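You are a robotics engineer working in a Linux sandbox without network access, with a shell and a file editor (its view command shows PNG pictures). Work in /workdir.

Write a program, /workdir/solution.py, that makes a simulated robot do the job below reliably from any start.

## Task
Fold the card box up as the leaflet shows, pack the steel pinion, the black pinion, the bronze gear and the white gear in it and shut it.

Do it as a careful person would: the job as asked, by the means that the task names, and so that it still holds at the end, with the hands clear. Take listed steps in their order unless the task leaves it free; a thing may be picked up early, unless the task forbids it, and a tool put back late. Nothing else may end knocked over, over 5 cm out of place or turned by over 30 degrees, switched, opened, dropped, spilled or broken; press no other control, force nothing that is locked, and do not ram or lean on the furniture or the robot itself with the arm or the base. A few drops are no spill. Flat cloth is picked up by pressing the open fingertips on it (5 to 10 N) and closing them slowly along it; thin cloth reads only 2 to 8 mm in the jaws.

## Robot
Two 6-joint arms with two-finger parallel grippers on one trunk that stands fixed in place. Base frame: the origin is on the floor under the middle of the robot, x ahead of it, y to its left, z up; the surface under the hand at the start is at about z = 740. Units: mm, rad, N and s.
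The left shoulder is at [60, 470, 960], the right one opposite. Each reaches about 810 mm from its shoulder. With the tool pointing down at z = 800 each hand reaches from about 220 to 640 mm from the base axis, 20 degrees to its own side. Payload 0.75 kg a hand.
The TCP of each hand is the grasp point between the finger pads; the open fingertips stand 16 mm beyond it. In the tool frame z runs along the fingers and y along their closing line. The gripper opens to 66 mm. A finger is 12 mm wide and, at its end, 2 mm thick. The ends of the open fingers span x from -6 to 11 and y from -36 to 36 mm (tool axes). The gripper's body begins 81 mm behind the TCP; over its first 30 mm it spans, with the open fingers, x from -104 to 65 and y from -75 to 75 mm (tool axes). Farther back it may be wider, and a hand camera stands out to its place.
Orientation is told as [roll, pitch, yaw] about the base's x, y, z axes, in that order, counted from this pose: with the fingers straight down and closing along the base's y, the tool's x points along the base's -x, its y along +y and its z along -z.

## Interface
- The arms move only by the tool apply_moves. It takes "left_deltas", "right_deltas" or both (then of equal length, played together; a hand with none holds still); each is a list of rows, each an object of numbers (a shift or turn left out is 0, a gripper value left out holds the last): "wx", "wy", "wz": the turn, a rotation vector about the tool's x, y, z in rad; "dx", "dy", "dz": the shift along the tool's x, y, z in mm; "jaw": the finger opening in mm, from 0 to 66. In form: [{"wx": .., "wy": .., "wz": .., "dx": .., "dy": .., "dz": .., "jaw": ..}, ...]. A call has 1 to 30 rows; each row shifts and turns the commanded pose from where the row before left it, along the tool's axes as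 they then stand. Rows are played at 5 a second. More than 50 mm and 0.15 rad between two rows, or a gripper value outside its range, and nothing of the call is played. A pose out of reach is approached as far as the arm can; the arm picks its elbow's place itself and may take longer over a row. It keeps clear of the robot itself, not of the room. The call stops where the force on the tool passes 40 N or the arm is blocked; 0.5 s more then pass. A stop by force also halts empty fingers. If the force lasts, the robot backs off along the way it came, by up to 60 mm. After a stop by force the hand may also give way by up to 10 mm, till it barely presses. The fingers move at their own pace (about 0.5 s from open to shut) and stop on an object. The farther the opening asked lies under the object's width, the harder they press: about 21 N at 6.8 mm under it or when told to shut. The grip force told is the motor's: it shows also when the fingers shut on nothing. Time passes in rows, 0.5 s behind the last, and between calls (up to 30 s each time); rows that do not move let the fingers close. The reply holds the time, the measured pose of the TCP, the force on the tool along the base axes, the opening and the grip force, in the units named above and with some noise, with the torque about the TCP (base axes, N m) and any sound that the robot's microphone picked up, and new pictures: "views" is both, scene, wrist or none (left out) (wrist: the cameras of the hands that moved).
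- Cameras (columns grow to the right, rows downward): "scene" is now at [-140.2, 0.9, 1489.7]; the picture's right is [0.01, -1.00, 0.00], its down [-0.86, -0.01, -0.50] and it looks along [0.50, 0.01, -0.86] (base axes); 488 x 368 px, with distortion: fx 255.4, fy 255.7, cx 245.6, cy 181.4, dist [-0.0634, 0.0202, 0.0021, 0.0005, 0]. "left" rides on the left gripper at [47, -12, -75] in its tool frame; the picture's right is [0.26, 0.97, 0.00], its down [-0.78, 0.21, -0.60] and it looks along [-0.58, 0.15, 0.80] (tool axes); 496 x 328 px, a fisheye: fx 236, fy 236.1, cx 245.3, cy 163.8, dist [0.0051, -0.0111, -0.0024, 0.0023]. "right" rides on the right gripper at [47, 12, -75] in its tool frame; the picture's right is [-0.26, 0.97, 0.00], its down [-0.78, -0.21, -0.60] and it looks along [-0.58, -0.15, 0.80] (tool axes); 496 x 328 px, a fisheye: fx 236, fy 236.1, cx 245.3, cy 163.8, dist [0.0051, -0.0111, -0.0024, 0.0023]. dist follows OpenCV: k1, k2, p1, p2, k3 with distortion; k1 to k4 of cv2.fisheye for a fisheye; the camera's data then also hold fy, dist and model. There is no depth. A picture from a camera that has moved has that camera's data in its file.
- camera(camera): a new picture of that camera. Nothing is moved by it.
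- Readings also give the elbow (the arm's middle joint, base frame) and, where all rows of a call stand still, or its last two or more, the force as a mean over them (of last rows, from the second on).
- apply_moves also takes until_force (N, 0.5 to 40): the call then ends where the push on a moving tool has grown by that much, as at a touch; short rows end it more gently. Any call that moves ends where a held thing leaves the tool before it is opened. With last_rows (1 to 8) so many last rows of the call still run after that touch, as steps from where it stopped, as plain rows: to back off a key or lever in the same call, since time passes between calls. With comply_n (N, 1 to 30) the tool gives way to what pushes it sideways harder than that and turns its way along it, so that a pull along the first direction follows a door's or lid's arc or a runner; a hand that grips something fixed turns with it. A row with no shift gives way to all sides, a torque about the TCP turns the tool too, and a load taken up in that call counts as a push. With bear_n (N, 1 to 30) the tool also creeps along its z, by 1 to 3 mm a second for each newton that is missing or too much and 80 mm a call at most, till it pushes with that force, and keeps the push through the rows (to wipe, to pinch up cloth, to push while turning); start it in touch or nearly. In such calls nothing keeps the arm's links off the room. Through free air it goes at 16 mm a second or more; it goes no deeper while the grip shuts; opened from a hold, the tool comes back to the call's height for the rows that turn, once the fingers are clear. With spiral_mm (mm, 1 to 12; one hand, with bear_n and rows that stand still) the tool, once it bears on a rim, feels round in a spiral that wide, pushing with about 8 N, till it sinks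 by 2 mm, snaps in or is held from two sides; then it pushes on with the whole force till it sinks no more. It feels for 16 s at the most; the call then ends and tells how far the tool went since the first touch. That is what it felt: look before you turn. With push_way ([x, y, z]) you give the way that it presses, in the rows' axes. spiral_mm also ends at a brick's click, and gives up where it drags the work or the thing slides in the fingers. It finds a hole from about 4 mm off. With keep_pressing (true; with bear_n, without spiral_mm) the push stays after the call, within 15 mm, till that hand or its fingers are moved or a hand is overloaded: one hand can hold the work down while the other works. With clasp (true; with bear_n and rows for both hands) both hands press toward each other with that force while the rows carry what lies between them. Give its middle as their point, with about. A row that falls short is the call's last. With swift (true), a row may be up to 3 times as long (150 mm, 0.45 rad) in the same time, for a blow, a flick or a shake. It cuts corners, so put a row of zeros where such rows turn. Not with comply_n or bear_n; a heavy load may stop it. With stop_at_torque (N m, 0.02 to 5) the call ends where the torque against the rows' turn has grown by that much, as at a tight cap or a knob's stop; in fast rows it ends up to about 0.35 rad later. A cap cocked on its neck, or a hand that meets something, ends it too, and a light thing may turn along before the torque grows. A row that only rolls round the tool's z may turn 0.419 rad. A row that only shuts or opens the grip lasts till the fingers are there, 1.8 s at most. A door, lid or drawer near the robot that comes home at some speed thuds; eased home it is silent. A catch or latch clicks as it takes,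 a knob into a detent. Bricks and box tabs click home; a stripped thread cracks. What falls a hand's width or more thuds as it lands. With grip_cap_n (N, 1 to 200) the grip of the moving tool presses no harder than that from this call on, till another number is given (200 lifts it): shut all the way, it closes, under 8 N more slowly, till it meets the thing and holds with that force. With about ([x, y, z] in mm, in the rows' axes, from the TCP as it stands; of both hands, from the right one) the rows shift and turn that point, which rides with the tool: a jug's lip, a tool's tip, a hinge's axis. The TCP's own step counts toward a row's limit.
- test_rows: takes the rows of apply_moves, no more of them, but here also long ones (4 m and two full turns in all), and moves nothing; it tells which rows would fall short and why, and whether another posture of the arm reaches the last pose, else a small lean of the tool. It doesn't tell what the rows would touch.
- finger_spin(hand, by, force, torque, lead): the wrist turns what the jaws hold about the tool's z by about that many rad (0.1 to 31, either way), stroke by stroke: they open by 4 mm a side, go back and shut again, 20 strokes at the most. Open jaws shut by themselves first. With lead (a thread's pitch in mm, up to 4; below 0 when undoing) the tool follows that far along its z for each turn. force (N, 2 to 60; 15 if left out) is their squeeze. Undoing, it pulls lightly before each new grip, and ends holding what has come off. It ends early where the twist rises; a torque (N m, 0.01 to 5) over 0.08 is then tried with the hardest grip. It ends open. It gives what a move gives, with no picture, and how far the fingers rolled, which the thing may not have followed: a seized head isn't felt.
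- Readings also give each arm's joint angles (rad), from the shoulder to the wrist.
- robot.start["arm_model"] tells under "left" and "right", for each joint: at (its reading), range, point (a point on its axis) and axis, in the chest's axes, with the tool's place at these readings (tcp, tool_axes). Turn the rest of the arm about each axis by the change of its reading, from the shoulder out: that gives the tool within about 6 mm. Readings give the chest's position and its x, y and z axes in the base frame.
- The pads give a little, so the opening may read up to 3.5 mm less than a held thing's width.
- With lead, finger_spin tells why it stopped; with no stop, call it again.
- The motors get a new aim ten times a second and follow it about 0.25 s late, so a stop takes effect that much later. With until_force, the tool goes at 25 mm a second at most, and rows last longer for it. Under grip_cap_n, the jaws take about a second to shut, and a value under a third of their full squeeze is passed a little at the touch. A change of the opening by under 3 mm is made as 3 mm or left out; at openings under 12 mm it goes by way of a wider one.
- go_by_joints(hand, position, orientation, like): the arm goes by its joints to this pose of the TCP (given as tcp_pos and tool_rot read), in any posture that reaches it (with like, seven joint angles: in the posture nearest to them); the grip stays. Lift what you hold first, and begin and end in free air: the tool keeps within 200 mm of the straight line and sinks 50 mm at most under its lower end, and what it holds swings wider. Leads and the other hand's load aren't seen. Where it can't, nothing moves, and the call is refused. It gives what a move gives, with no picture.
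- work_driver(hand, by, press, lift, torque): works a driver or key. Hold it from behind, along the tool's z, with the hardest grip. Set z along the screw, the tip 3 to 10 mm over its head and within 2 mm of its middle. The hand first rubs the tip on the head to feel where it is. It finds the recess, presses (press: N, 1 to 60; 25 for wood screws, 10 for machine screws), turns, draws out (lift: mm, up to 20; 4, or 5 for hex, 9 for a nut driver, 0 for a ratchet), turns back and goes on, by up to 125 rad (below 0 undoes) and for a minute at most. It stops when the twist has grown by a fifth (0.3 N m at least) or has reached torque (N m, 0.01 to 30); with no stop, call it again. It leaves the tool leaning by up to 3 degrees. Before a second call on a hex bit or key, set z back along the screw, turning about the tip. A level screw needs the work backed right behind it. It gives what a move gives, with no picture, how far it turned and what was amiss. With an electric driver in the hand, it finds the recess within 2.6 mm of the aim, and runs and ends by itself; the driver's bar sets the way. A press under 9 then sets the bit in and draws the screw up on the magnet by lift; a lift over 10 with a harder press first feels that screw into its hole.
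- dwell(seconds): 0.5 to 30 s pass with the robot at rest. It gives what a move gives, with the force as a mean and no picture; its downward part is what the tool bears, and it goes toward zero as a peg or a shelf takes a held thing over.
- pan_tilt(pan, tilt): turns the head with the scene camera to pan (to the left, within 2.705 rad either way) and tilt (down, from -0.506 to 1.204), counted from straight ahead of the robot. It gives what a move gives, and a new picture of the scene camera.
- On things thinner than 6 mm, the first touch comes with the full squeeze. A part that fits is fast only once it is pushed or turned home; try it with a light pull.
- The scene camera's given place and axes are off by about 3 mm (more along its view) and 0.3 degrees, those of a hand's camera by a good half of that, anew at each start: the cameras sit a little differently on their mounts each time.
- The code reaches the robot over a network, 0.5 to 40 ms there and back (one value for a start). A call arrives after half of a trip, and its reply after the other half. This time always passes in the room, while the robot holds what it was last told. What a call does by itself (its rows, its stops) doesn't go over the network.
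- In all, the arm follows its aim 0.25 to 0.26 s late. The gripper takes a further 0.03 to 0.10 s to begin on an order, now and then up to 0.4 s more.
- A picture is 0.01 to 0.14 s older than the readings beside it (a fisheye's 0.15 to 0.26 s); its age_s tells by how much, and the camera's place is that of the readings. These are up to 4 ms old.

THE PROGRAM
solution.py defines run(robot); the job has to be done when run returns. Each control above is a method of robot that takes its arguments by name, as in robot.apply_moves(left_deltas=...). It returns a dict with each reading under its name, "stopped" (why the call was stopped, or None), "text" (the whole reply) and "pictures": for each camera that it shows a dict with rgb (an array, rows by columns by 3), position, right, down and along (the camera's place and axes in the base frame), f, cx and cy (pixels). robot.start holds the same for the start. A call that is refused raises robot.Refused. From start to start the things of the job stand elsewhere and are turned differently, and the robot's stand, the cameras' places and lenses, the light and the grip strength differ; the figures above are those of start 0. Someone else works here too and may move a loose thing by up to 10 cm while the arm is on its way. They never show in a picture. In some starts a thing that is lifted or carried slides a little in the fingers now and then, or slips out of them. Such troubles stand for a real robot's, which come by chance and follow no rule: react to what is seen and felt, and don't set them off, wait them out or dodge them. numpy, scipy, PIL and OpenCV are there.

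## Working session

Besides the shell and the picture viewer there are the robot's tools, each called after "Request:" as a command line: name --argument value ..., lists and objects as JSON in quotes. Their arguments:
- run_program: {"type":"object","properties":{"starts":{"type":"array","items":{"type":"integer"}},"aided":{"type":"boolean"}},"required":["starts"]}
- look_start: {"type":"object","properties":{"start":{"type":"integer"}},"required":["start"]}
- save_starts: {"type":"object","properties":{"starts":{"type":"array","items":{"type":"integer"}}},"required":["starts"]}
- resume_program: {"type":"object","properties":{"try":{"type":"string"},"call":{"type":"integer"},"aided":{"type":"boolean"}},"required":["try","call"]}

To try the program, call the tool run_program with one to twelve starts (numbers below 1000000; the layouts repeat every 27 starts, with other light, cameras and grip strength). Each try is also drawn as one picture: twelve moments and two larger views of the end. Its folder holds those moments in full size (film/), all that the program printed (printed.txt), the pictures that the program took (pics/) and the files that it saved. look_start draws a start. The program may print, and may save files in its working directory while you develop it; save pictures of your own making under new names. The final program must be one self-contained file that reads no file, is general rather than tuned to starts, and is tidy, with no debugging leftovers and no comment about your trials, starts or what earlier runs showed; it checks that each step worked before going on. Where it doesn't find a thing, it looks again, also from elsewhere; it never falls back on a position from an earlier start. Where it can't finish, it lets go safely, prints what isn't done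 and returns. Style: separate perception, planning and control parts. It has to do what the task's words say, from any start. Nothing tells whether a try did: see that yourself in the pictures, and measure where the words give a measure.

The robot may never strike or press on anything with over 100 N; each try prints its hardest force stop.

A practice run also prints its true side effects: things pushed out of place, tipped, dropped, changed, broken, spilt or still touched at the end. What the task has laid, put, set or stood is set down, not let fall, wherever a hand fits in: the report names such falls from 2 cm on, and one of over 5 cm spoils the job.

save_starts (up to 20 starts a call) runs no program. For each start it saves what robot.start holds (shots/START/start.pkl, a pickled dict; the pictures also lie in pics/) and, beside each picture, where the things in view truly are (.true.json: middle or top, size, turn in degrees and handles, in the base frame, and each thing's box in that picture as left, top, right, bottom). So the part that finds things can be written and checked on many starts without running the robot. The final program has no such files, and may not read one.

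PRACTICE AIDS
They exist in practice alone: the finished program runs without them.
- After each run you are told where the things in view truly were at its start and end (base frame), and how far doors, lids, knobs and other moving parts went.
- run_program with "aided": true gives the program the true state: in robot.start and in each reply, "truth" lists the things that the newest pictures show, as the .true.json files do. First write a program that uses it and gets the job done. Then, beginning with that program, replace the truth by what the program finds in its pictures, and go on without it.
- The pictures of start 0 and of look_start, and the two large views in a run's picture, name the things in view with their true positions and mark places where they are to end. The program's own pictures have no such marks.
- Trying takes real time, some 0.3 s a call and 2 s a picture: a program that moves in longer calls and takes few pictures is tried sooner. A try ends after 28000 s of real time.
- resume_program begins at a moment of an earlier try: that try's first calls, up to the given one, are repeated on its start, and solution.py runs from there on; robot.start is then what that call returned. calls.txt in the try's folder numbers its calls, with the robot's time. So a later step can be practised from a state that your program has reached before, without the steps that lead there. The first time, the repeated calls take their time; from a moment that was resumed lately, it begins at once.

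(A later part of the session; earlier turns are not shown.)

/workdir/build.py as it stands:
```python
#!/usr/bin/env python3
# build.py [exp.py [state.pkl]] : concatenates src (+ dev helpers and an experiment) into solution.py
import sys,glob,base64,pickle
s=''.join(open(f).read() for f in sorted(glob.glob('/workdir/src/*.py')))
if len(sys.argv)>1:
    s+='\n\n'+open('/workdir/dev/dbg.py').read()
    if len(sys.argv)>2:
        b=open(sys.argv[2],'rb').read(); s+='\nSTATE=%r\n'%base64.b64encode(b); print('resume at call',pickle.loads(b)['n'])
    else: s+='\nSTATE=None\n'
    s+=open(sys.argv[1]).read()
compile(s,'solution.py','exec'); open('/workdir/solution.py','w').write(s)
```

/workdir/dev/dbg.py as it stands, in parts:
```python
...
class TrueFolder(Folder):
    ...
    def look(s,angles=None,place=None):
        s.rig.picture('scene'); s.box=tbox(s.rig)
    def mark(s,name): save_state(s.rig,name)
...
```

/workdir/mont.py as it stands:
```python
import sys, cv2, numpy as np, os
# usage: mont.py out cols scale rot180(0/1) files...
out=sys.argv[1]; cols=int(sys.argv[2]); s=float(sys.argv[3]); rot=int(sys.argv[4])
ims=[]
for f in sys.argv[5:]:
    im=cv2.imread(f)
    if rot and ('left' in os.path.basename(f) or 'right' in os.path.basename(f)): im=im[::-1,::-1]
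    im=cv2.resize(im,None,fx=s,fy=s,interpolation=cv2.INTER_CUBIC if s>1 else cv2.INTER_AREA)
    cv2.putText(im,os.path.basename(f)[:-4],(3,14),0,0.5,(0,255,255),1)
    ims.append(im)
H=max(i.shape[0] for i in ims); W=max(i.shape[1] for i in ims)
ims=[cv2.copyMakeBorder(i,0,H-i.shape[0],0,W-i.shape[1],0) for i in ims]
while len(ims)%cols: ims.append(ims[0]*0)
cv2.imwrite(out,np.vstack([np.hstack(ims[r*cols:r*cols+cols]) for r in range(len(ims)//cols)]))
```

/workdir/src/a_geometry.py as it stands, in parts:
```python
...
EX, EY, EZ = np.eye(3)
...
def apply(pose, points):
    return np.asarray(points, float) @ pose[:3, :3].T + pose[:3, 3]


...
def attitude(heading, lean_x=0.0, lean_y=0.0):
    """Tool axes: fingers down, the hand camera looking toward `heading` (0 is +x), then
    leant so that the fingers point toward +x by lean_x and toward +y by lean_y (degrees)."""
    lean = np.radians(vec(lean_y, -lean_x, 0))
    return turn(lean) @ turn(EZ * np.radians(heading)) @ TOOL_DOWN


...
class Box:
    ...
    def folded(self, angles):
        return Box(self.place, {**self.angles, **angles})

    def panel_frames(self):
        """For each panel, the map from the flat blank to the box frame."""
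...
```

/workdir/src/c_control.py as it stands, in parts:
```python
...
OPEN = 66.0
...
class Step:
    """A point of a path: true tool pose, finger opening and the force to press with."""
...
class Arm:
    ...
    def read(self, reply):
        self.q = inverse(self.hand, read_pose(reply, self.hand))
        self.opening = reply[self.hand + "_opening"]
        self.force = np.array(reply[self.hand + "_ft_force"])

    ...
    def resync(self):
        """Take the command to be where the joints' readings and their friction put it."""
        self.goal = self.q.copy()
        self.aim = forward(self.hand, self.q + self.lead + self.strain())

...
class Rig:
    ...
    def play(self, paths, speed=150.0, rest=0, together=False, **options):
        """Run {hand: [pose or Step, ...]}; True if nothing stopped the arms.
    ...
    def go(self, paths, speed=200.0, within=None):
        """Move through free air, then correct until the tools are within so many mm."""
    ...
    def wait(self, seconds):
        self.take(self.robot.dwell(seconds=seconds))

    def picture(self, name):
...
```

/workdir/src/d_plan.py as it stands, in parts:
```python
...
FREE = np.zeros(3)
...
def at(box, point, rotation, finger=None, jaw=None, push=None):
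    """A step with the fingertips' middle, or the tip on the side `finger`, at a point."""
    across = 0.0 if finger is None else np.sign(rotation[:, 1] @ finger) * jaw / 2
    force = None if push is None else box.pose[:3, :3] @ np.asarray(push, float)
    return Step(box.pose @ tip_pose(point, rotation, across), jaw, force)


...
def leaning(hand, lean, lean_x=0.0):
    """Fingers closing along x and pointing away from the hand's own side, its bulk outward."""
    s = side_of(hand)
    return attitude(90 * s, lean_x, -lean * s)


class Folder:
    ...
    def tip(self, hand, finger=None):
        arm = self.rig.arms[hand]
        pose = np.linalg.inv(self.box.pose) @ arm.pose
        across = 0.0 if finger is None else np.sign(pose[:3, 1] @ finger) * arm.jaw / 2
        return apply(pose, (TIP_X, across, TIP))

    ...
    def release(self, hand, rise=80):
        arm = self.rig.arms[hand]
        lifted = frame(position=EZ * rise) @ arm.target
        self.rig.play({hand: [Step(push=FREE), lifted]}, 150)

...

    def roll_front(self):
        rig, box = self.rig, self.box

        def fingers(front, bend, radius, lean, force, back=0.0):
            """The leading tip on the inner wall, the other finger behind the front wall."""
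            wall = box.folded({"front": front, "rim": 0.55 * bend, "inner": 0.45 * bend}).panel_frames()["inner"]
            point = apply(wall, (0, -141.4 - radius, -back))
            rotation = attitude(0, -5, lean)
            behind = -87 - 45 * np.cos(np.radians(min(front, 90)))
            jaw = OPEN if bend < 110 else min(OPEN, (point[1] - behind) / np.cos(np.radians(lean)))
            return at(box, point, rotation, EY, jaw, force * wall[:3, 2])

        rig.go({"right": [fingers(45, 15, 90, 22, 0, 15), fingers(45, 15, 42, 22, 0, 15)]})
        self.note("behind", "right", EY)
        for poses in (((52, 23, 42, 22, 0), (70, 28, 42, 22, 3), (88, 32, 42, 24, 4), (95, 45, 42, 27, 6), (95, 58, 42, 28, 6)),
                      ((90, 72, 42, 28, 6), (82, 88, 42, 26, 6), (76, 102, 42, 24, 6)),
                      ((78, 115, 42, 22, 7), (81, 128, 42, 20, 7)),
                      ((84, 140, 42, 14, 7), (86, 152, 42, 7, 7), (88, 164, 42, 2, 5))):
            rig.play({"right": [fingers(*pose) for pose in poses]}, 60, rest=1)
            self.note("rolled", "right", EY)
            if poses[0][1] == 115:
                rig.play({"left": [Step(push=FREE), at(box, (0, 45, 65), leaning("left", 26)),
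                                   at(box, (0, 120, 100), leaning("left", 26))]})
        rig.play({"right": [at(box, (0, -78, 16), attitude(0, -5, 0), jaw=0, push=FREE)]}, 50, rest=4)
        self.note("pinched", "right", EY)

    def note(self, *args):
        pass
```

Request:
resume_program --try "039_start0" --call 176 --aided true

```text
start 0: the program ran to its end; ended at 353 s after 18 calls; force stops 0; side effects: none; picture: runs/040_start0/film.png
truly, at the start (base frame, mm): card box middle [381.0, 28.0, 741.0], turned 0.0 degrees; steel pinion middle [606.0, 103.0, 749.0], turned -39.0 degrees; card box inside top [381.0, 29.0, 743.0], turned 0.0 degrees; black pinion middle [591.0, 231.0, 749.0], turned 88.0 degrees; bronze gear middle [583.0, 299.0, 749.0], turned -73.0 degrees; white gear middle [583.0, -101.0, 749.0], turned 9.0 degrees; card box front wall middle [380.0, -81.0, 741.0], turned to -0.0 degrees (shut 90.0, open 0.0); card box wall top middle [380.0, -110.0, 741.0], turned to -0.0 degrees (shut 90.0, open 0.0); card box inner wall middle [380.0, -140.0, 741.0], turned to -0.0 degrees (shut 90.0, open 0.0); card box left front ear middle [272.0, -79.0, 741.0], turned to -0.0 degrees (shut 90.0, open 0.0); card box left side middle [273.0, 29.0, 741.0], turned to -0.0 degrees (shut 90.0, open 0.0); card box right front ear middle [488.0, -81.0, 741.0], turned to -0.0 degrees (shut 90.0, open 0.0); card box lid middle [383.0, 239.0, 741.0], turned to 0.0 degrees (shut 90.0, open 0.0); card box back wall middle [382.0, 136.0, 741.0], turned to -0.0 degrees (shut 90.0, open 0.0); card box right side middle [489.0, 27.0, 741.0], turned to -0.0 degrees (shut 90.0, open 0.0); card box left lid wing middle [285.0, 243.0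, 741.0], turned to 0.0 degrees (shut 90.0, open 0.0)
truly, at the end (base frame, mm): card box middle [371.0, 24.0, 741.0], turned 1.0 degrees; steel pinion middle [606.0, 103.0, 749.0], turned -39.0 degrees; card box inside top [371.0, 26.0, 743.0], turned 1.0 degrees; black pinion middle [591.0, 231.0, 749.0], turned 88.0 degrees; bronze gear middle [583.0, 299.0, 749.0], turned -73.0 degrees; white gear middle [583.0, -101.0, 749.0], turned 9.0 degrees; card box inner wall middle [372.0, -67.0, 802.0], turned to 61.4 degrees (shut 90.0, open 0.0); card box wall top middle [372.0, -90.0, 787.0], turned to 40.5 degrees (shut 90.0, open 0.0); card box front wall middle [372.0, -74.0, 762.0], turned to 51.9 degrees (shut 90.0, open 0.0); card box right front ear middle [427.0, -55.0, 771.0], turned to 87.1 degrees (shut 90.0, open 0.0); card box left back ear middle [316.0, 104.0, 770.0], turned to 85.8 degrees (shut 90.0, open 0.0); card box right back ear middle [425.0, 104.0, 771.0], turned to 86.8 degrees (shut 90.0, open 0.0); card box left front ear middle [318.0, -57.0, 770.0], turned to 86.5 degrees (shut 90.0, open 0.0); card box back wall middle [370.0, 132.0, 741.0], turned to 0.0 degrees (shut 90.0, open 0.0); card box lid middle [369.0, 235.0, 741.0], turned to -0.0 degrees (shut 90.0, open 0.0); card box right side middle [455.0, 25.0, 768.0], turned to 84.5 degrees (shut 90.0, open 0.0)
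truly, parts that move: card box front wall turns from 90 (shut) to 0 (open) degrees: -0 at the start, -0 to 91.6 on the way, 51.9 at the end; card box wall top turns from 90 (shut) to 0 (open) degrees: -0 at the start, -0 to 73.3 on the way, 40.5 at the end; card box inner wall turns from 90 (shut) to 0 (open) degrees: -0 at the start, -0 to 108.3 on the way, 61.4 at the end; card box left front ear turns from 90 (shut) to 0 (open) degrees: -0 at the start, -0 to 103.9 on the way, 86.5 at the end; card box left side turns from 90 (shut) to 0 (open) degrees: -0 at the start, -0 to 88.5 on the way, 87.1 at the end; card box right front ear turns from 90 (shut) to 0 (open) degrees: -0 at the start, -0 to 103.8 on the way, 87.1 at the end; card box lid turns from 90 (shut) to 0 (open) degrees: 0 at the start, -0.1 to 0.3 on the way, -0 at the end; card box back wall turns from 90 (shut) to 0 (open) degrees: -0 at the start, -0 to 0.5 on the way, 0 at the end
#177 behind R[   1 -159   75] e[ 1 -0  2] F[-8 -6  2] j66 box(371,23,741|0.7 t0) Fr=50 Rim=1 In=15 fS=84 nS=84 fB=87 nB=86 fF=87 nF=87
#178 rolled R[  1 -36  80] e[ 1  0 -1] F[-7 -9  6] j65 box(371,23,741|0.7 t0) Fr=92 Rim=33 In=34 fS=84 nS=84 fB=87 nB=86 fF=104 nF=104
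#179 rolled R[  1 -46  62] e[1 2 1] F[-8 -6  5] j66 box(371,23,741|0.7 t0) Fr=79 Rim=58 In=43 fS=84 nS=84 fB=87 nB=86 fF=88 nF=88
#180 rolled R[  1 -49  35] e[ 1 -3 -3] F[-10  -9   5] j51 box(371,23,741|0.7 t0) Fr=87 Rim=67 In=70 fS=88 nS=88 fB=87 nB=86 fF=89 nF=89
#182 rolled R[  5 -68  15] e[ 5 -5  0] F[-11 -13   5] j26 box(373,12,741|0.4 t0) Fr=88 Rim=73 In=86 fS=88 nS=88 fB=87 nB=86 fF=90 nF=90
#183 pinched R[  2 -77  17] e[2 1 1] F[-4 -6  2] j8 box(371,23,743|0.4 t1) Fr=90 Rim=72 In=108 fS=88 nS=88 fB=87 nB=86 fF=90 nF=90
== state pinched at call 183
#186 press10 R[  1 -78  15] e[ 1 -0 -1] F[-10 -11   8] j8 box(370,22,741|0.5 t0) Fr=90 Rim=72 In=108 fS=88 nS=88 fB=87 nB=86 fF=90 nF=90
#187 press20 R[  1 -78  15] e[ 1 -0 -1] F[ 1  1 16] j8 box(370,22,741|0.5 t0) Fr=90 Rim=72 In=108 fS=88 nS=88 fB=87 nB=86 fF=90 nF=90
#188 press30 R[  1 -78  14] e[ 1 -0 -2] F[ 1  2 23] j8 box(370,22,741|0.5 t0) Fr=90 Rim=73 In=108 fS=88 nS=88 fB=87 nB=86 fF=90 nF=90
#190 open R[  1 -45  14] e[ 1 -0 -2] F[-5 -6  0] j66 box(370,19,742|0.4 t0) Fr=58 Rim=41 In=62 fS=85 nS=87 fB=87 nB=86 fF=87 nF=87
#194 end  box(371,24,741|0.7 t0) Fr=52 Rim=40 In=61 fS=84 ~nS=87 fB=87 nB=86 fF=87 nF=86
== state end at call 194
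```

```bash
cd /workdir && ls runs/040_start0/pics && python3 mont.py tmp/a.png 2 1.4 1 runs/040_start0/pics/*right.png runs/040_start0/pics/*left.png && cat runs/040_start0/calls.txt | tail -20 | cut -c1-150
```

```text
216_scene.json
216_scene.png
224_right.json
224_right.png
225_left.json
225_left.png
230_right.json
230_right.png
233_scene.json
233_scene.png
234_left.json
234_left.png
235_right.json
235_right.png
175 331.3 s apply_moves
176 331.3 s camera
177 332.9 s apply_moves
178 336.0 s apply_moves
179 337.3 s apply_moves
180 338.5 s apply_moves
181 340.6 s apply_moves
182 343.1 s apply_moves
183 344.7 s apply_moves
184 344.7 s camera
185 344.7 s camera
186 346.1 s apply_moves
187 347.4 s apply_moves
188 348.7 s apply_moves
189 348.8 s camera
190 350.9 s apply_moves
191 352.4 s apply_moves
192 352.5 s camera
193 352.5 s camera
194 352.5 s camera
```

View /workdir/tmp/a.png

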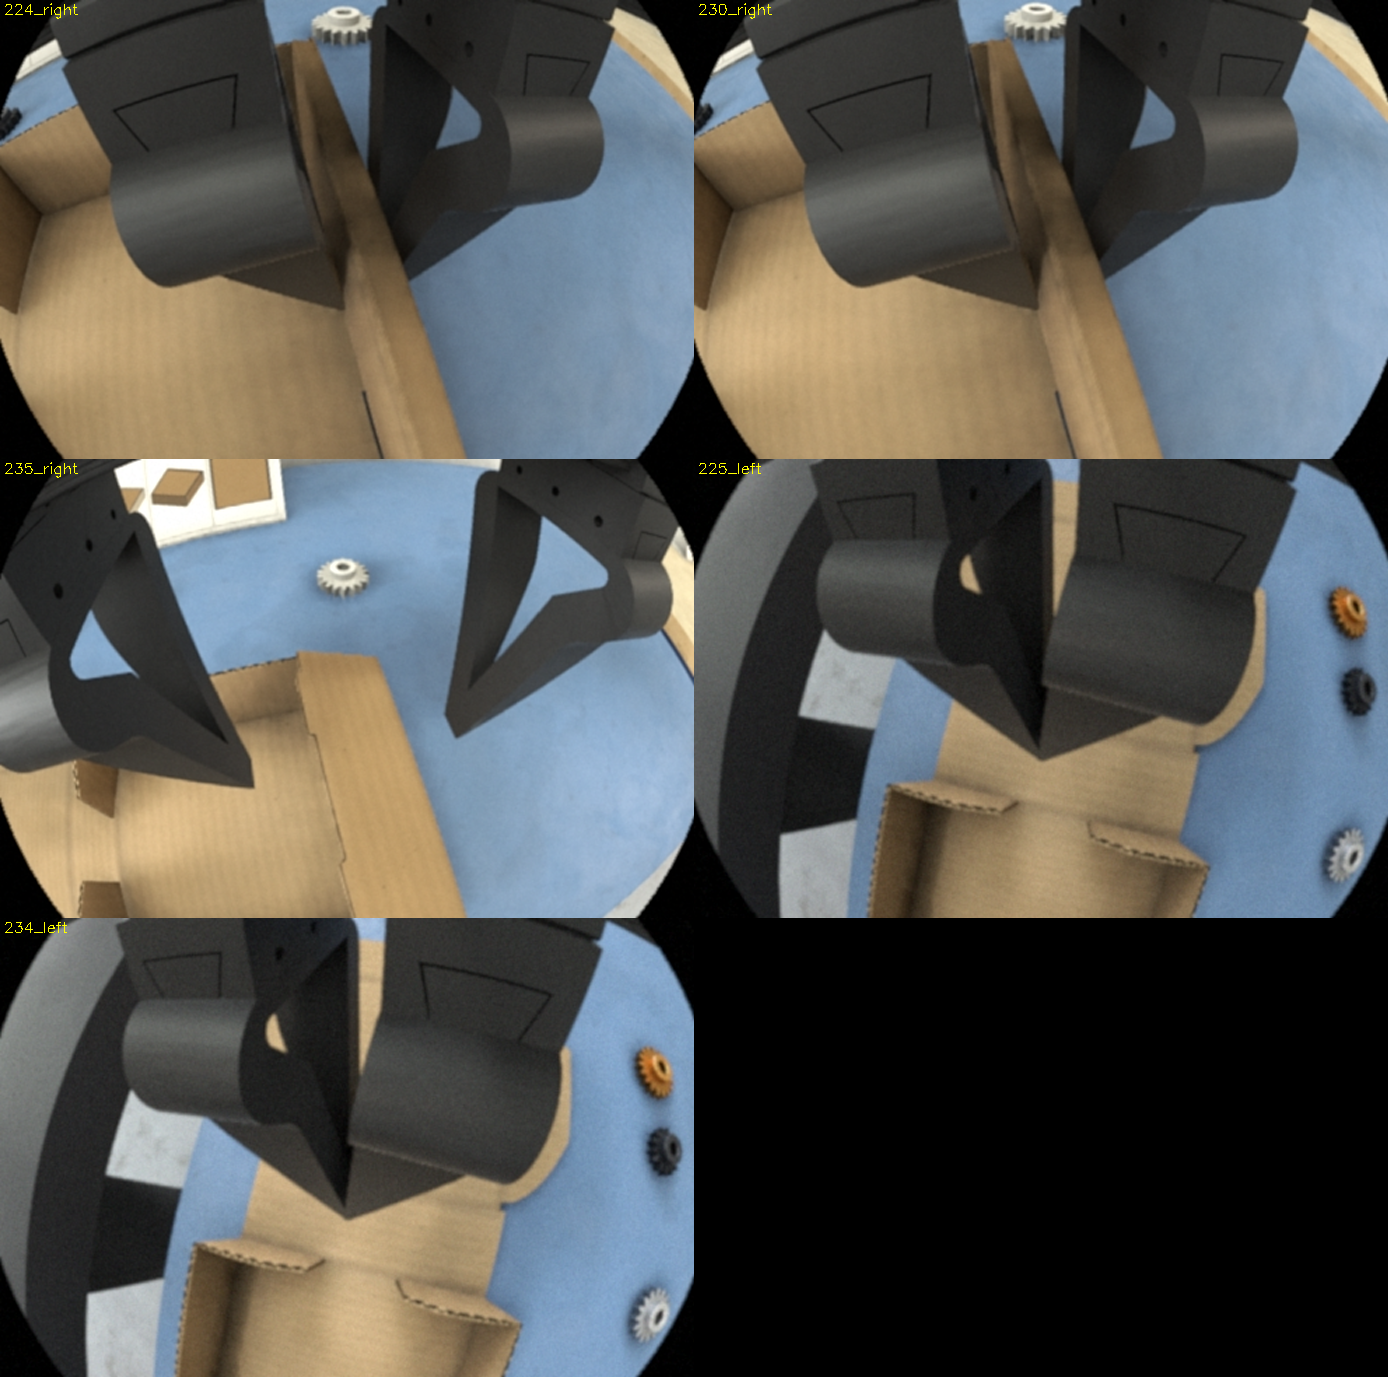

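```bash
cd /workdir && python3 - <<'E'
s=open('src/d_plan.py').read()
a=s.index("    def roll_front(self):"); b=s.index("    def note(self")
s=s[:a]+'''    def roll_front(self):
        rig, box = self.rig, self.box

        def fingers(front, bend, radius, lean, force, back=0.0):
            """The leading tip on the inner wall, the other finger behind the front wall."""
            wall = box.folded({"front": front, "rim": bend / 2, "inner": bend / 2}).panel_frames()["inner"]
            point = apply(wall, (0, -141.4 - radius, -back))
            behind = np.interp(bend, (100, 130), (-110, -82))
            jaw = min(OPEN, (point[1] - behind) / np.cos(np.radians(lean))) if bend > 95 else OPEN
            return at(box, point, attitude(0, -5, lean), EY, jaw, force * wall[:3, 2] * (1, bend < 125, 1))

        rig.go({"right": [fingers(45, 15, 90, 22, 0, 15), fingers(45, 15, 27, 22, 0, 15)]})
        for poses in (((52, 23, 27, 22, 0), (70, 28, 27, 22, 3), (88, 32, 27, 24, 5), (92, 48, 27, 26, 8), (92, 62, 27, 26, 8)),
                      ((88, 76, 27, 26, 8), (83, 90, 27, 24, 8), (81, 104, 27, 22, 8)),
                      ((83, 118, 27, 21, 9), (87, 132, 27, 20, 9)),
                      ((90, 144, 30, 14, 12), (90, 154, 34, 8, 12)),
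                      ((90, 164, 38, 3, 12), (90, 172, 41, 0, 12)),
                      ((90, 180, 44, 0, 12),)):
            rig.play({"right": [fingers(*pose) for pose in poses]}, 50, rest=1)
            self.note("rolled", "right", EY)
            if poses[0][1] == 118:
                rig.play({"left": [Step(push=FREE), at(box, (0, 45, 65), leaning("left", 26)),
                                   at(box, (0, 120, 100), leaning("left", 26))]})
        rig.play({"right": [Step(jaw=0)]}, 50, rest=3)
        self.note("pinched", "right", EY)

'''+s[b:]
open('src/d_plan.py','w').write(s)
E
cat > dev/e5.py <<'E'
def script(F):
    rig=F.rig
    F.roll_front(); F.mark('pinched'); rig.picture('right')
    rig.play({'right':[Step(push=FREE),Step(jaw=OPEN)]},rest=3); F.note('open','right',EY)
    F.release('right',100); F.look(); F.mark('rolled')
E
./build.py dev/e5.py runs/039_start0/state_front.pkl
```

```text
resume at call 176
```

Request:
resume_program --try "039_start0" --call 176 --aided true

```text
start 0: the program ran to its end; ended at 351 s after 16 calls; force stops 0; side effects: none; picture: runs/041_start0/film.png
truly, at the start (base frame, mm): card box middle [381.0, 28.0, 741.0], turned 0.0 degrees; steel pinion middle [606.0, 103.0, 749.0], turned -39.0 degrees; card box inside top [381.0, 29.0, 743.0], turned 0.0 degrees; black pinion middle [591.0, 231.0, 749.0], turned 88.0 degrees; bronze gear middle [583.0, 299.0, 749.0], turned -73.0 degrees; white gear middle [583.0, -101.0, 749.0], turned 9.0 degrees; card box front wall middle [380.0, -81.0, 741.0], turned to -0.0 degrees (shut 90.0, open 0.0); card box wall top middle [380.0, -110.0, 741.0], turned to -0.0 degrees (shut 90.0, open 0.0); card box inner wall middle [380.0, -140.0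, 741.0], turned to -0.0 degrees (shut 90.0, open 0.0); card box left front ear middle [272.0, -79.0, 741.0], turned to -0.0 degrees (shut 90.0, open 0.0); card box left side middle [273.0, 29.0, 741.0], turned to -0.0 degrees (shut 90.0, open 0.0); card box right front ear middle [488.0, -81.0, 741.0], turned to -0.0 degrees (shut 90.0, open 0.0); card box lid middle [383.0, 239.0, 741.0], turned to 0.0 degrees (shut 90.0, open 0.0); card box back wall middle [382.0, 136.0, 741.0], turned to -0.0 degrees (shut 90.0, open 0.0); card box right side middle [489.0, 27.0, 741.0], turned to -0.0 degrees (shut 90.0, open 0.0); card box left lid wing middle [285.0, 243.0, 741.0], turned to 0.0 degrees (shut 90.0, open 0.0)
truly, at the end (base frame, mm): card box middle [373.0, 23.0, 741.0], turned 1.0 degrees; steel pinion middle [606.0, 103.0, 749.0], turned -39.0 degrees; card box inside top [373.0, 25.0, 743.0], turned 1.0 degrees; black pinion middle [591.0, 231.0, 749.0], turned 88.0 degrees; bronze gear middle [583.0, 299.0, 749.0], turned -73.0 degrees; white gear middle [583.0, -101.0, 749.0], turned 9.0 degrees; card box inner wall middle [374.0, -68.0, 806.0], turned to 34.1 degrees (shut 90.0, open 0.0); card box wall top middle [374.0, -90.0, 787.0], turned to 55.6 degrees (shut 90.0, open 0.0); card box front wall middle [374.0, -75.0, 763.0], turned to 51.9 degrees (shut 90.0, open 0.0); card box right front ear middle [429.0, -56.0, 771.0], turned to 87.1 degrees (shut 90.0, open 0.0); card box left back ear middle [318.0, 103.0, 770.0], turned to 85.9 degrees (shut 90.0, open 0.0); card box left front ear middle [320.0, -58.0, 770.0], turned to 86.5 degrees (shut 90.0, open 0.0); card box right back ear middle [426.0, 104.0, 771.0], turned to 87.0 degrees (shut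 90.0, open 0.0); card box back wall middle [371.0, 131.0, 742.0], turned to 0.0 degrees (shut 90.0, open 0.0); card box lid middle [369.0, 234.0, 742.0], turned to -0.0 degrees (shut 90.0, open 0.0); card box right side middle [457.0, 25.0, 768.0], turned to 84.6 degrees (shut 90.0, open 0.0)
truly, parts that move: card box front wall turns from 90 (shut) to 0 (open) degrees: -0 at the start, -0 to 91.9 on the way, 51.9 at the end; card box wall top turns from 90 (shut) to 0 (open) degrees: -0 at the start, -0 to 97.1 on the way, 55.6 at the end; card box inner wall turns from 90 (shut) to 0 (open) degrees: -0 at the start, -0 to 64.3 on the way, 34.1 at the end; card box left front ear turns from 90 (shut) to 0 (open) degrees: -0 at the start, -0 to 106.5 on the way, 86.5 at the end; card box left side turns from 90 (shut) to 0 (open) degrees: -0 at the start, -0 to 90 on the way, 87.1 at the end; card box right front ear turns from 90 (shut) to 0 (open) degrees: -0 at the start, -0 to 106.2 on the way, 87.1 at the end; card box lid turns from 90 (shut) to 0 (open) degrees: 0 at the start, -0.1 to 0 on the way, -0 at the end; card box back wall turns from 90 (shut) to 0 (open) degrees: -0 at the start, -0 to 0.1 on the way, 0 at the end
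#178 rolled R[  0 -52  71] e[ 0  0 -2] F[-10 -12   6] j65 box(371,23,741|0.7 t0) Fr=92 Rim=36 In=33 fS=84 nS=84 fB=87 nB=86 fF=106 nF=106
#179 rolled R[  0 -56  60] e[1 2 2] F[-8 -7  8] j53 box(371,23,741|0.7 t0) Fr=85 Rim=62 In=38 fS=84 nS=84 fB=87 nB=86 fF=93 nF=93
#180 rolled R[  1 -59  40] e[ 1 -2 -2] F[-5 -8  9] j21 box(371,23,741|0.7 t0) Fr=90 Rim=92 In=57 fS=90 nS=90 fB=87 nB=86 fF=90 nF=91
#182 rolled R[  1 -59  28] e[1 0 2] F[-11 -11   7] j23 box(371,23,741|0.5 t0) Fr=89 Rim=97 In=57 fS=90 nS=90 fB=87 nB=86 fF=90 nF=90
#183 rolled R[  2 -63  25] e[ 2  5 10] F[-10 -12   9] j20 box(371,24,741|0.7 t0) Fr=89 Rim=97 In=63 fS=90 nS=90 fB=87 nB=86 fF=90 nF=90
#184 rolled R[  2 -66  25] e[ 3  7 14] F[ 4 10 17] j20 box(371,24,741|0.7 t0) Fr=89 Rim=96 In=64 fS=90 nS=90 fB=87 nB=86 fF=90 nF=90
#185 pinched R[  3 -70  24] e[ 3  7 14] F[ 4  9 17] j20 box(371,24,741|0.7 t0) Fr=89 Rim=96 In=64 fS=90 nS=90 fB=87 nB=86 fF=90 nF=90
== state pinched at call 185
#187 open R[  4 -45  13] e[ 4 -1  3] F[1 2 4] j66 box(372,19,741|0.7 t0) Fr=57 Rim=56 In=34 fS=85 nS=87 fB=87 nB=86 fF=87 nF=87
== state rolled at call 189
#192 end  box(373,23,741|1.1 t0) Fr=52 Rim=56 In=34 fS=85 ~nS=87 fB=87 nB=86 fF=87 nF=86
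== state end at call 192
```

```bash
cd /workdir && cat tools_up.py; ls runs/036_start0/pics runs/038_start0/pics | head -60; ls runs/00*/pics | head -40
```

```text
import sys, cv2
# usage: up.py in out scale [x0 y0 x1 y1]
im=cv2.imread(sys.argv[1]); s=float(sys.argv[3])
if len(sys.argv)>4:
    x0,y0,x1,y1=map(int,sys.argv[4:8]); im=im[y0:y1,x0:x1]
cv2.imwrite(sys.argv[2],cv2.resize(im,None,fx=s,fy=s,interpolation=cv2.INTER_CUBIC))
runs/036_start0/pics:
190_scene.json
190_scene.png
191_scene.json
191_scene.png
230_scene.json
230_scene.png
241_scene.json
241_scene.png
242_scene.json
242_scene.png
243_left.json
243_left.png
244_right.json
244_right.png

runs/038_start0/pics:
010_scene.json
010_scene.png
016_scene.json
016_scene.png
054_scene.json
054_scene.png
060_scene.json
060_scene.png
094_scene.json
094_scene.png
100_scene.json
100_scene.png
116_scene.json
116_scene.png
131_scene.json
131_scene.png
134_scene.json
134_scene.png
139_scene.json
139_scene.png
155_scene.json
155_scene.png
169_scene.json
169_scene.png
172_scene.json
172_scene.png
205_scene.json
205_scene.png
216_scene.json
216_scene.png
217_scene.json
217_scene.png
218_left.json
218_left.png
219_right.json
219_right.png
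runs/003_start0/pics:
000_left.json
000_left.png
000_right.json
000_right.png
000_scene.json
000_scene.png
003_scene.json
003_scene.png
005_right.json
005_right.png
007_right.json
007_right.png
009_right.json
009_right.png
013_left.json
013_left.png
015_left.json
015_left.png
017_left.json
017_left.png
020_left.json
020_left.png
022_left.json
022_left.png
024_left.json
024_left.png
028_right.json
028_right.png
030_right.json
030_right.png
032_right.json
032_right.png

runs/004_start0/pics:
000_left.json
000_left.png
000_right.json
000_right.png
000_scene.json
```

```bash
cd /workdir && cat > dev/e5.py <<'E'
def script(F):
    rig,box=F.rig,F.box
    def fingers(front, bend, radius, lean, force, back=0.0):
        wall = box.folded({"front": front, "rim": bend / 2, "inner": bend / 2}).panel_frames()["inner"]
        point = apply(wall, (0, -141.4 - radius, -back))
        behind = np.interp(bend, (100, 130), (-110, -82))
        jaw = min(OPEN, (point[1] - behind) / np.cos(np.radians(lean))) if bend > 95 else OPEN
        return at(box, point, attitude(0, -5, lean), EY, jaw, force * wall[:3, 2] * (1, bend < 125, 1))
    r=38
    rig.go({"right": [fingers(45, 15, 90, 22, 0, 15), fingers(45, 15, r, 22, 0, 15)]})
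    for poses in (((52, 23, r, 22, 0), (70, 28, r, 22, 3), (88, 32, r, 24, 4), (92, 48, r, 26, 7), (92, 62, r, 26, 7)),
                  ((88, 76, r, 26, 7), (84, 90, r, 24, 7), (83, 104, r, 22, 7)),
                  ((86, 118, r, 21, 7), (90, 132, r, 20, 7)),
                  ((90, 144, r+2, 12, 7), (90, 154, r+4, 2, 5))):
        rig.play({"right": [fingers(*pose) for pose in poses]}, 50, rest=1)
        F.note("rolled", "right", EY)
        if poses[0][1] == 118:
            rig.play({"left": [Step(push=FREE), at(box, (0, 45, 65), leaning("left", 26)), at(box, (0, 120, 100), leaning("left", 26))]})
    F.mark('low')
    rig.arms['right'].resync()
    z=F.tip('right')[2]
    for j in (21,18,15,12,9,6,3,0):
        rig.play({'right':[at(box,(0,-83+max(j+3,9)/2,z),attitude(0,-5,0),jaw=j,push=-3*EZ)]},400,rest=1); F.note('j%d'%j,'right',EY)
    rig.picture('right')
    for cap in (12,9,7,5,3):
        rig.play({'right':[Step(push=-8*EZ)]},rest=4,grip_cap_n=cap); F.note('cap%d'%cap,'right',EY)
    rig.play({'right':[Step(push=FREE),Step(jaw=OPEN)]},rest=3,grip_cap_n=200); F.note('open','right',EY)
    F.release('right',100); F.look(); F.mark('rolled')
E
./build.py dev/e5.py runs/039_start0/state_front.pkl
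```

```text
resume at call 176
```

Request:
resume_program --try "039_start0" --call 176 --aided true

```text
start 0: the program ran to its end; ended at 366 s after 26 calls; force stops 0; side effects: none; picture: runs/042_start0/film.png
truly, at the start (base frame, mm): card box middle [381.0, 28.0, 741.0], turned 0.0 degrees; steel pinion middle [606.0, 103.0, 749.0], turned -39.0 degrees; card box inside top [381.0, 29.0, 743.0], turned 0.0 degrees; black pinion middle [591.0, 231.0, 749.0], turned 88.0 degrees; bronze gear middle [583.0, 299.0, 749.0], turned -73.0 degrees; white gear middle [583.0, -101.0, 749.0], turned 9.0 degrees; card box front wall middle [380.0, -81.0, 741.0], turned to -0.0 degrees (shut 90.0, open 0.0); card box wall top middle [380.0, -110.0, 741.0], turned to -0.0 degrees (shut 90.0, open 0.0); card box inner wall middle [380.0, -140.0, 741.0], turned to -0.0 degrees (shut 90.0, open 0.0); card box left front ear middle [272.0, -79.0, 741.0], turned to -0.0 degrees (shut 90.0, open 0.0); card box left side middle [273.0, 29.0, 741.0], turned to -0.0 degrees (shut 90.0, open 0.0); card box right front ear middle [488.0, -81.0, 741.0], turned to -0.0 degrees (shut 90.0, open 0.0); card box lid middle [383.0, 239.0, 741.0], turned to 0.0 degrees (shut 90.0, open 0.0); card box back wall middle [382.0, 136.0, 741.0], turned to -0.0 degrees (shut 90.0, open 0.0); card box right side middle [489.0, 27.0, 741.0], turned to -0.0 degrees (shut 90.0, open 0.0); card box left lid wing middle [285.0, 243.0, 741.0], turned to 0.0 degrees (shut 90.0, open 0.0)
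truly, at the end (base frame, mm): card box middle [369.0, 22.0, 742.0], turned 1.0 degrees; steel pinion middle [606.0, 103.0, 749.0], turned -39.0 degrees; card box inside top [369.0, 24.0, 743.0], turned 1.0 degrees; black pinion middle [591.0, 231.0, 749.0], turned 88.0 degrees; bronze gear middle [583.0, 299.0, 749.0], turned -73.0 degrees; white gear middle [583.0, -101.0, 749.0], turned 9.0 degrees; card box inner wall middle [370.0, -69.0, 801.0], turned to 70.5 degrees (shut 90.0, open 0.0); card box wall top middle [371.0, -92.0, 787.0], turned to 33.1 degrees (shut 90.0, open 0.0); card box right front ear middle [425.0, -57.0, 771.0], turned to 87.0 degrees (shut 90.0, open 0.0); card box left back ear middle [314.0, 102.0, 770.0], turned to 85.9 degrees (shut 90.0, open 0.0); card box front wall middle [370.0, -76.0, 762.0], turned to 51.9 degrees (shut 90.0, open 0.0); card box right back ear middle [423.0, 103.0, 771.0], turned to 86.9 degrees (shut 90.0, open 0.0); card box back wall middle [368.0, 131.0, 742.0], turned to -0.0 degrees (shut 90.0, open 0.0); card box left front ear middle [317.0, -58.0, 770.0], turned to 86.5 degrees (shut 90.0, open 0.0); card box lid middle [366.0, 234.0, 741.0], turned to 0.0 degrees (shut 90.0, open 0.0); card box right side middle [453.0, 23.0, 768.0], turned to 84.6 degrees (shut 90.0, open 0.0)
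truly, parts that move: card box front wall turns from 90 (shut) to 0 (open) degrees: -0 at the start, -0 to 91.6 on the way, 51.9 at the end; card box wall top turns from 90 (shut) to 0 (open) degrees: -0 at the start, -0 to 59.7 on the way, 33.1 at the end; card box inner wall turns from 90 (shut) to 0 (open) degrees: -0 at the start, -0 to 121.1 on the way, 70.5 at the end; card box left front ear turns from 90 (shut) to 0 (open) degrees: -0 at the start, -0 to 103.3 on the way, 86.5 at the end; card box left side turns from 90 (shut) to 0 (open) degrees: -0 at the start, -0 to 87.9 on the way, 87 at the end; card box right front ear turns from 90 (shut) to 0 (open) degrees: -0 at the start, -0 to 103.2 on the way, 87 at the end; card box lid turns from 90 (shut) to 0 (open) degrees: 0 at the start, -0.1 to 0.3 on the way, 0 at the end; card box back wall turns from 90 (shut) to 0 (open) degrees: -0 at the start, -0.4 to 0.3 on the way, -0 at the end
e commanded pose is now the measured one
#182 rolled R[  2 -54  21] e[0 0 0] F[-2 -2  0] j27 box(371,24,741|0.7 t0) Fr=89 Rim=52 In=103 fS=87 nS=87 fB=87 nB=86 fF=90 nF=90
== state low at call 182
   [call 183] stopped in row 2 (right hand): the held thing left the tool; the commanded pose is now the measured one
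#183 j21 R[  0 -61  21] e[0 0 0] F[-2 -2 -1] j21 box(370,23,742|0.4 t0) Fr=89 Rim=53 In=110 fS=87 nS=87 fB=87 nB=86 fF=90 nF=90
   [call 184] stopped in row 2 (right hand): the held thing left the tool; the commanded pose is now the measured one
#184 j18 R[ -1 -65  20] e[0 0 0] F[-2 -2  0] j19 box(370,22,742|0.2 t0) Fr=90 Rim=50 In=115 fS=88 nS=88 fB=87 nB=86 fF=90 nF=90
#185 j15 R[  1 -67  22] e[ 1 -0  1] F[-10 -11   1] j15 box(371,23,743|0.5 t1) Fr=90 Rim=51 In=120 fS=88 nS=88 fB=87 nB=86 fF=90 nF=90
   [call 186] stopped in row 2 (right hand): the held thing left the tool; the commanded pose is now the measured one
#186 j12 R[ -0 -71  20] e[0 0 0] F[-3 -2 -0] j13 box(370,22,742|0.4 t0) Fr=90 Rim=53 In=120 fS=88 nS=88 fB=87 nB=86 fF=90 nF=90
#187 j9 R[ -0 -73  19] e[-0 -0 -1] F[12 14 -0] j10 box(369,22,742|0.5 t0) Fr=90 Rim=56 In=121 fS=88 nS=88 fB=87 nB=86 fF=90 nF=90
#188 j6 R[ -0 -75  19] e[-0  0 -2] F[11 14  0] j9 box(369,22,742|0.5 t0) Fr=90 Rim=58 In=121 fS=88 nS=88 fB=87 nB=86 fF=90 nF=90
#189 j3 R[ -1 -78  19] e[-1 -1 -2] F[5 6 0] j8 box(369,21,742|0.7 t0) Fr=90 Rim=59 In=120 fS=88 nS=88 fB=87 nB=86 fF=90 nF=90
#190 j0 R[ -1 -79  19] e[-1 -1 -2] F[5 6 0] j8 box(369,21,742|0.7 t0) Fr=90 Rim=59 In=120 fS=88 nS=88 fB=87 nB=86 fF=90 nF=90
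#192 cap12 R[ -1 -80  19] e[-1 -1 -2] F[9 8 0] j8 box(368,20,742|0.7 t0) Fr=90 Rim=59 In=120 fS=88 nS=88 fB=87 nB=86 fF=90 nF=90
#193 cap9 R[ -1 -80  19] e[-1 -2 -2] F[8 8 1] j8 box(368,20,742|0.7 t0) Fr=90 Rim=60 In=120 fS=88 nS=88 fB=87 nB=86 fF=90 nF=90
#194 cap7 R[ -1 -80  19] e[-1 -2 -2] F[ 6  6 -0] j8 box(368,20,742|0.7 t0) Fr=90 Rim=60 In=120 fS=88 nS=88 fB=87 nB=86 fF=90 nF=90
#195 cap5 R[ -1 -80  19] e[-1 -2 -2] F[ 6  6 -0] j8 box(368,20,742|0.7 t0) Fr=90 Rim=60 In=120 fS=88 nS=88 fB=87 nB=86 fF=90 nF=90
#196 cap3 R[ -1 -80  19] e[-1 -2 -2] F[4 2 1] j8 box(368,20,742|0.7 t0) Fr=90 Rim=60 In=120 fS=88 nS=88 fB=87 nB=86 fF=90 nF=90
#197 open R[ -1 -48  20] e[-1 -2 -1] F[ 2  2 -5] j66 box(368,17,742|0.5 t0) Fr=57 Rim=33 In=71 fS=85 nS=87 fB=87 nB=86 fF=87 nF=87
== state rolled at call 199
#202 end  box(369,22,742|0.6 t0) Fr=52 Rim=33 In=70 fS=85 ~nS=87 fB=87 nB=86 fF=87 nF=86
== state end at call 202
```

```bash
cd /workdir
cat > dev/e7.py <<'E'
def script(F):
    rig,box=F.rig,F.box
    for x,y,r in ((-20,-70,attitude(0,20,0)),(-44,-60,attitude(0,25,0)),(70,-65,attitude(0,25,0)),(-44,-160,attitude(0,20,0))):
        rig.go({'right':[at(box,(x,y,60),r,jaw=OPEN),at(box,(x,y,14),r)]},within=2); rig.wait(0.5); rig.picture('right')
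        F.release('right',50)
E
./build.py dev/e7.py runs/019_start0/state_placed.pkl
```

```text
resume at call 7
```

Request:
resume_program --try "019_start0" --call 7 --aided true

```text
start 0: the program ran to its end; ended at 35 s after 26 calls; force stops 0; side effects: none; picture: runs/043_start0/film.png
truly, at the start (base frame, mm): card box middle [381.0, 28.0, 741.0], turned 0.0 degrees; steel pinion middle [606.0, 103.0, 749.0], turned -39.0 degrees; card box inside top [381.0, 29.0, 743.0], turned 0.0 degrees; black pinion middle [591.0, 231.0, 749.0], turned 88.0 degrees; bronze gear middle [583.0, 299.0, 749.0], turned -73.0 degrees; white gear middle [583.0, -101.0, 749.0], turned 9.0 degrees; card box front wall middle [380.0, -81.0, 741.0], turned to -0.0 degrees (shut 90.0, open 0.0); card box wall top middle [380.0, -110.0, 741.0], turned to -0.0 degrees (shut 90.0, open 0.0); card box inner wall middle [380.0, -140.0, 741.0], turned to -0.0 degrees (shut 90.0, open 0.0); card box left front ear middle [272.0, -79.0, 741.0], turned to -0.0 degrees (shut 90.0, open 0.0); card box left side middle [273.0, 29.0, 741.0], turned to -0.0 degrees (shut 90.0, open 0.0); card box right front ear middle [488.0, -81.0, 741.0], turned to -0.0 degrees (shut 90.0, open 0.0); card box lid middle [383.0, 239.0, 741.0], turned to 0.0 degrees (shut 90.0, open 0.0); card box back wall middle [382.0, 136.0, 741.0], turned to -0.0 degrees (shut 90.0, open 0.0); card box right side middle [489.0, 27.0, 741.0], turned to -0.0 degrees (shut 90.0, open 0.0); card box left lid wing middle [285.0, 243.0, 741.0], turned to 0.0 degrees (shut 90.0, open 0.0)
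truly, at the end (base frame, mm): card box middle [387.0, 3.0, 742.0], turned 0.0 degrees; steel pinion middle [606.0, 103.0, 749.0], turned -39.0 degrees; card box inside top [387.0, 5.0, 743.0], turned 0.0 degrees; black pinion middle [591.0, 231.0, 749.0], turned 88.0 degrees; white gear middle [583.0, -101.0, 749.0], turned 9.0 degrees; card box inner wall middle [386.0, -165.0, 742.0], turned to 0.0 degrees (shut 90.0, open 0.0); card box wall top middle [386.0, -135.0, 742.0], turned to 0.0 degrees (shut 90.0, open 0.0); card box back wall middle [387.0, 111.0, 742.0], turned to -0.0 degrees (shut 90.0, open 0.0); card box front wall middle [386.0, -105.0, 742.0], turned to 0.3 degrees (shut 90.0, open 0.0); card box left side middle [279.0, 4.0, 742.0], turned to 0.1 degrees (shut 90.0, open 0.0); card box left front ear middle [278.0, -104.0, 742.0], turned to 0.3 degrees (shut 90.0, open 0.0); card box right side middle [495.0, 2.0, 742.0], turned to 0.3 degrees (shut 90.0, open 0.0); card box left back ear middle [279.0, 111.0, 742.0], turned to 0.1 degrees (shut 90.0, open 0.0); card box right back ear middle [495.0, 110.0, 742.0], turned to 0.1 degrees (shut 90.0, open 0.0); card box right front ear middle [494.0, -105.0, 742.0], turned to 0.8 degrees (shut 90.0, open 0.0); card box lid middle [388.0, 214.0, 741.0], turned to 0.0 degrees (shut 90.0, open 0.0)
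truly, parts that move: card box front wall turns from 90 (shut) to 0 (open) degrees: -0 at the start, -0 to 0.5 on the way, 0.3 at the end; card box wall top turns from 90 (shut) to 0 (open) degrees: -0 at the start, -0 to -0 on the way, 0 at the end; card box inner wall turns from 90 (shut) to 0 (open) degrees: -0 at the start, -0 to -0 on the way, 0 at the end; card box left front ear turns from 90 (shut) to 0 (open) degrees: -0 at the start, -0 to 0.3 on the way, 0.3 at the end; card box left side turns from 90 (shut) to 0 (open) degrees: -0 at the start, -0 to 0.1 on the way, 0.1 at the end; card box right front ear turns from 90 (shut) to 0 (open) degrees: -0 at the start, -0 to 0.8 on the way, 0.8 at the end; card box lid turns from 90 (shut) to 0 (open) degrees: 0 at the start, -1 to 0 on the way, 0 at the end; card box back wall turns from 90 (shut) to 0 (open) degrees: -0 at the start, -0 to 0.8 on the way, -0 at the end
#33 end  box(387,3,742|-0.4 t0) 
== state end at call 33
```

```bash
cd /workdir && python3 mont.py tmp/a.png 2 1.6 1 $(ls runs/043_start0/pics/*right.png | head -4)
```

```text
(no output)
```

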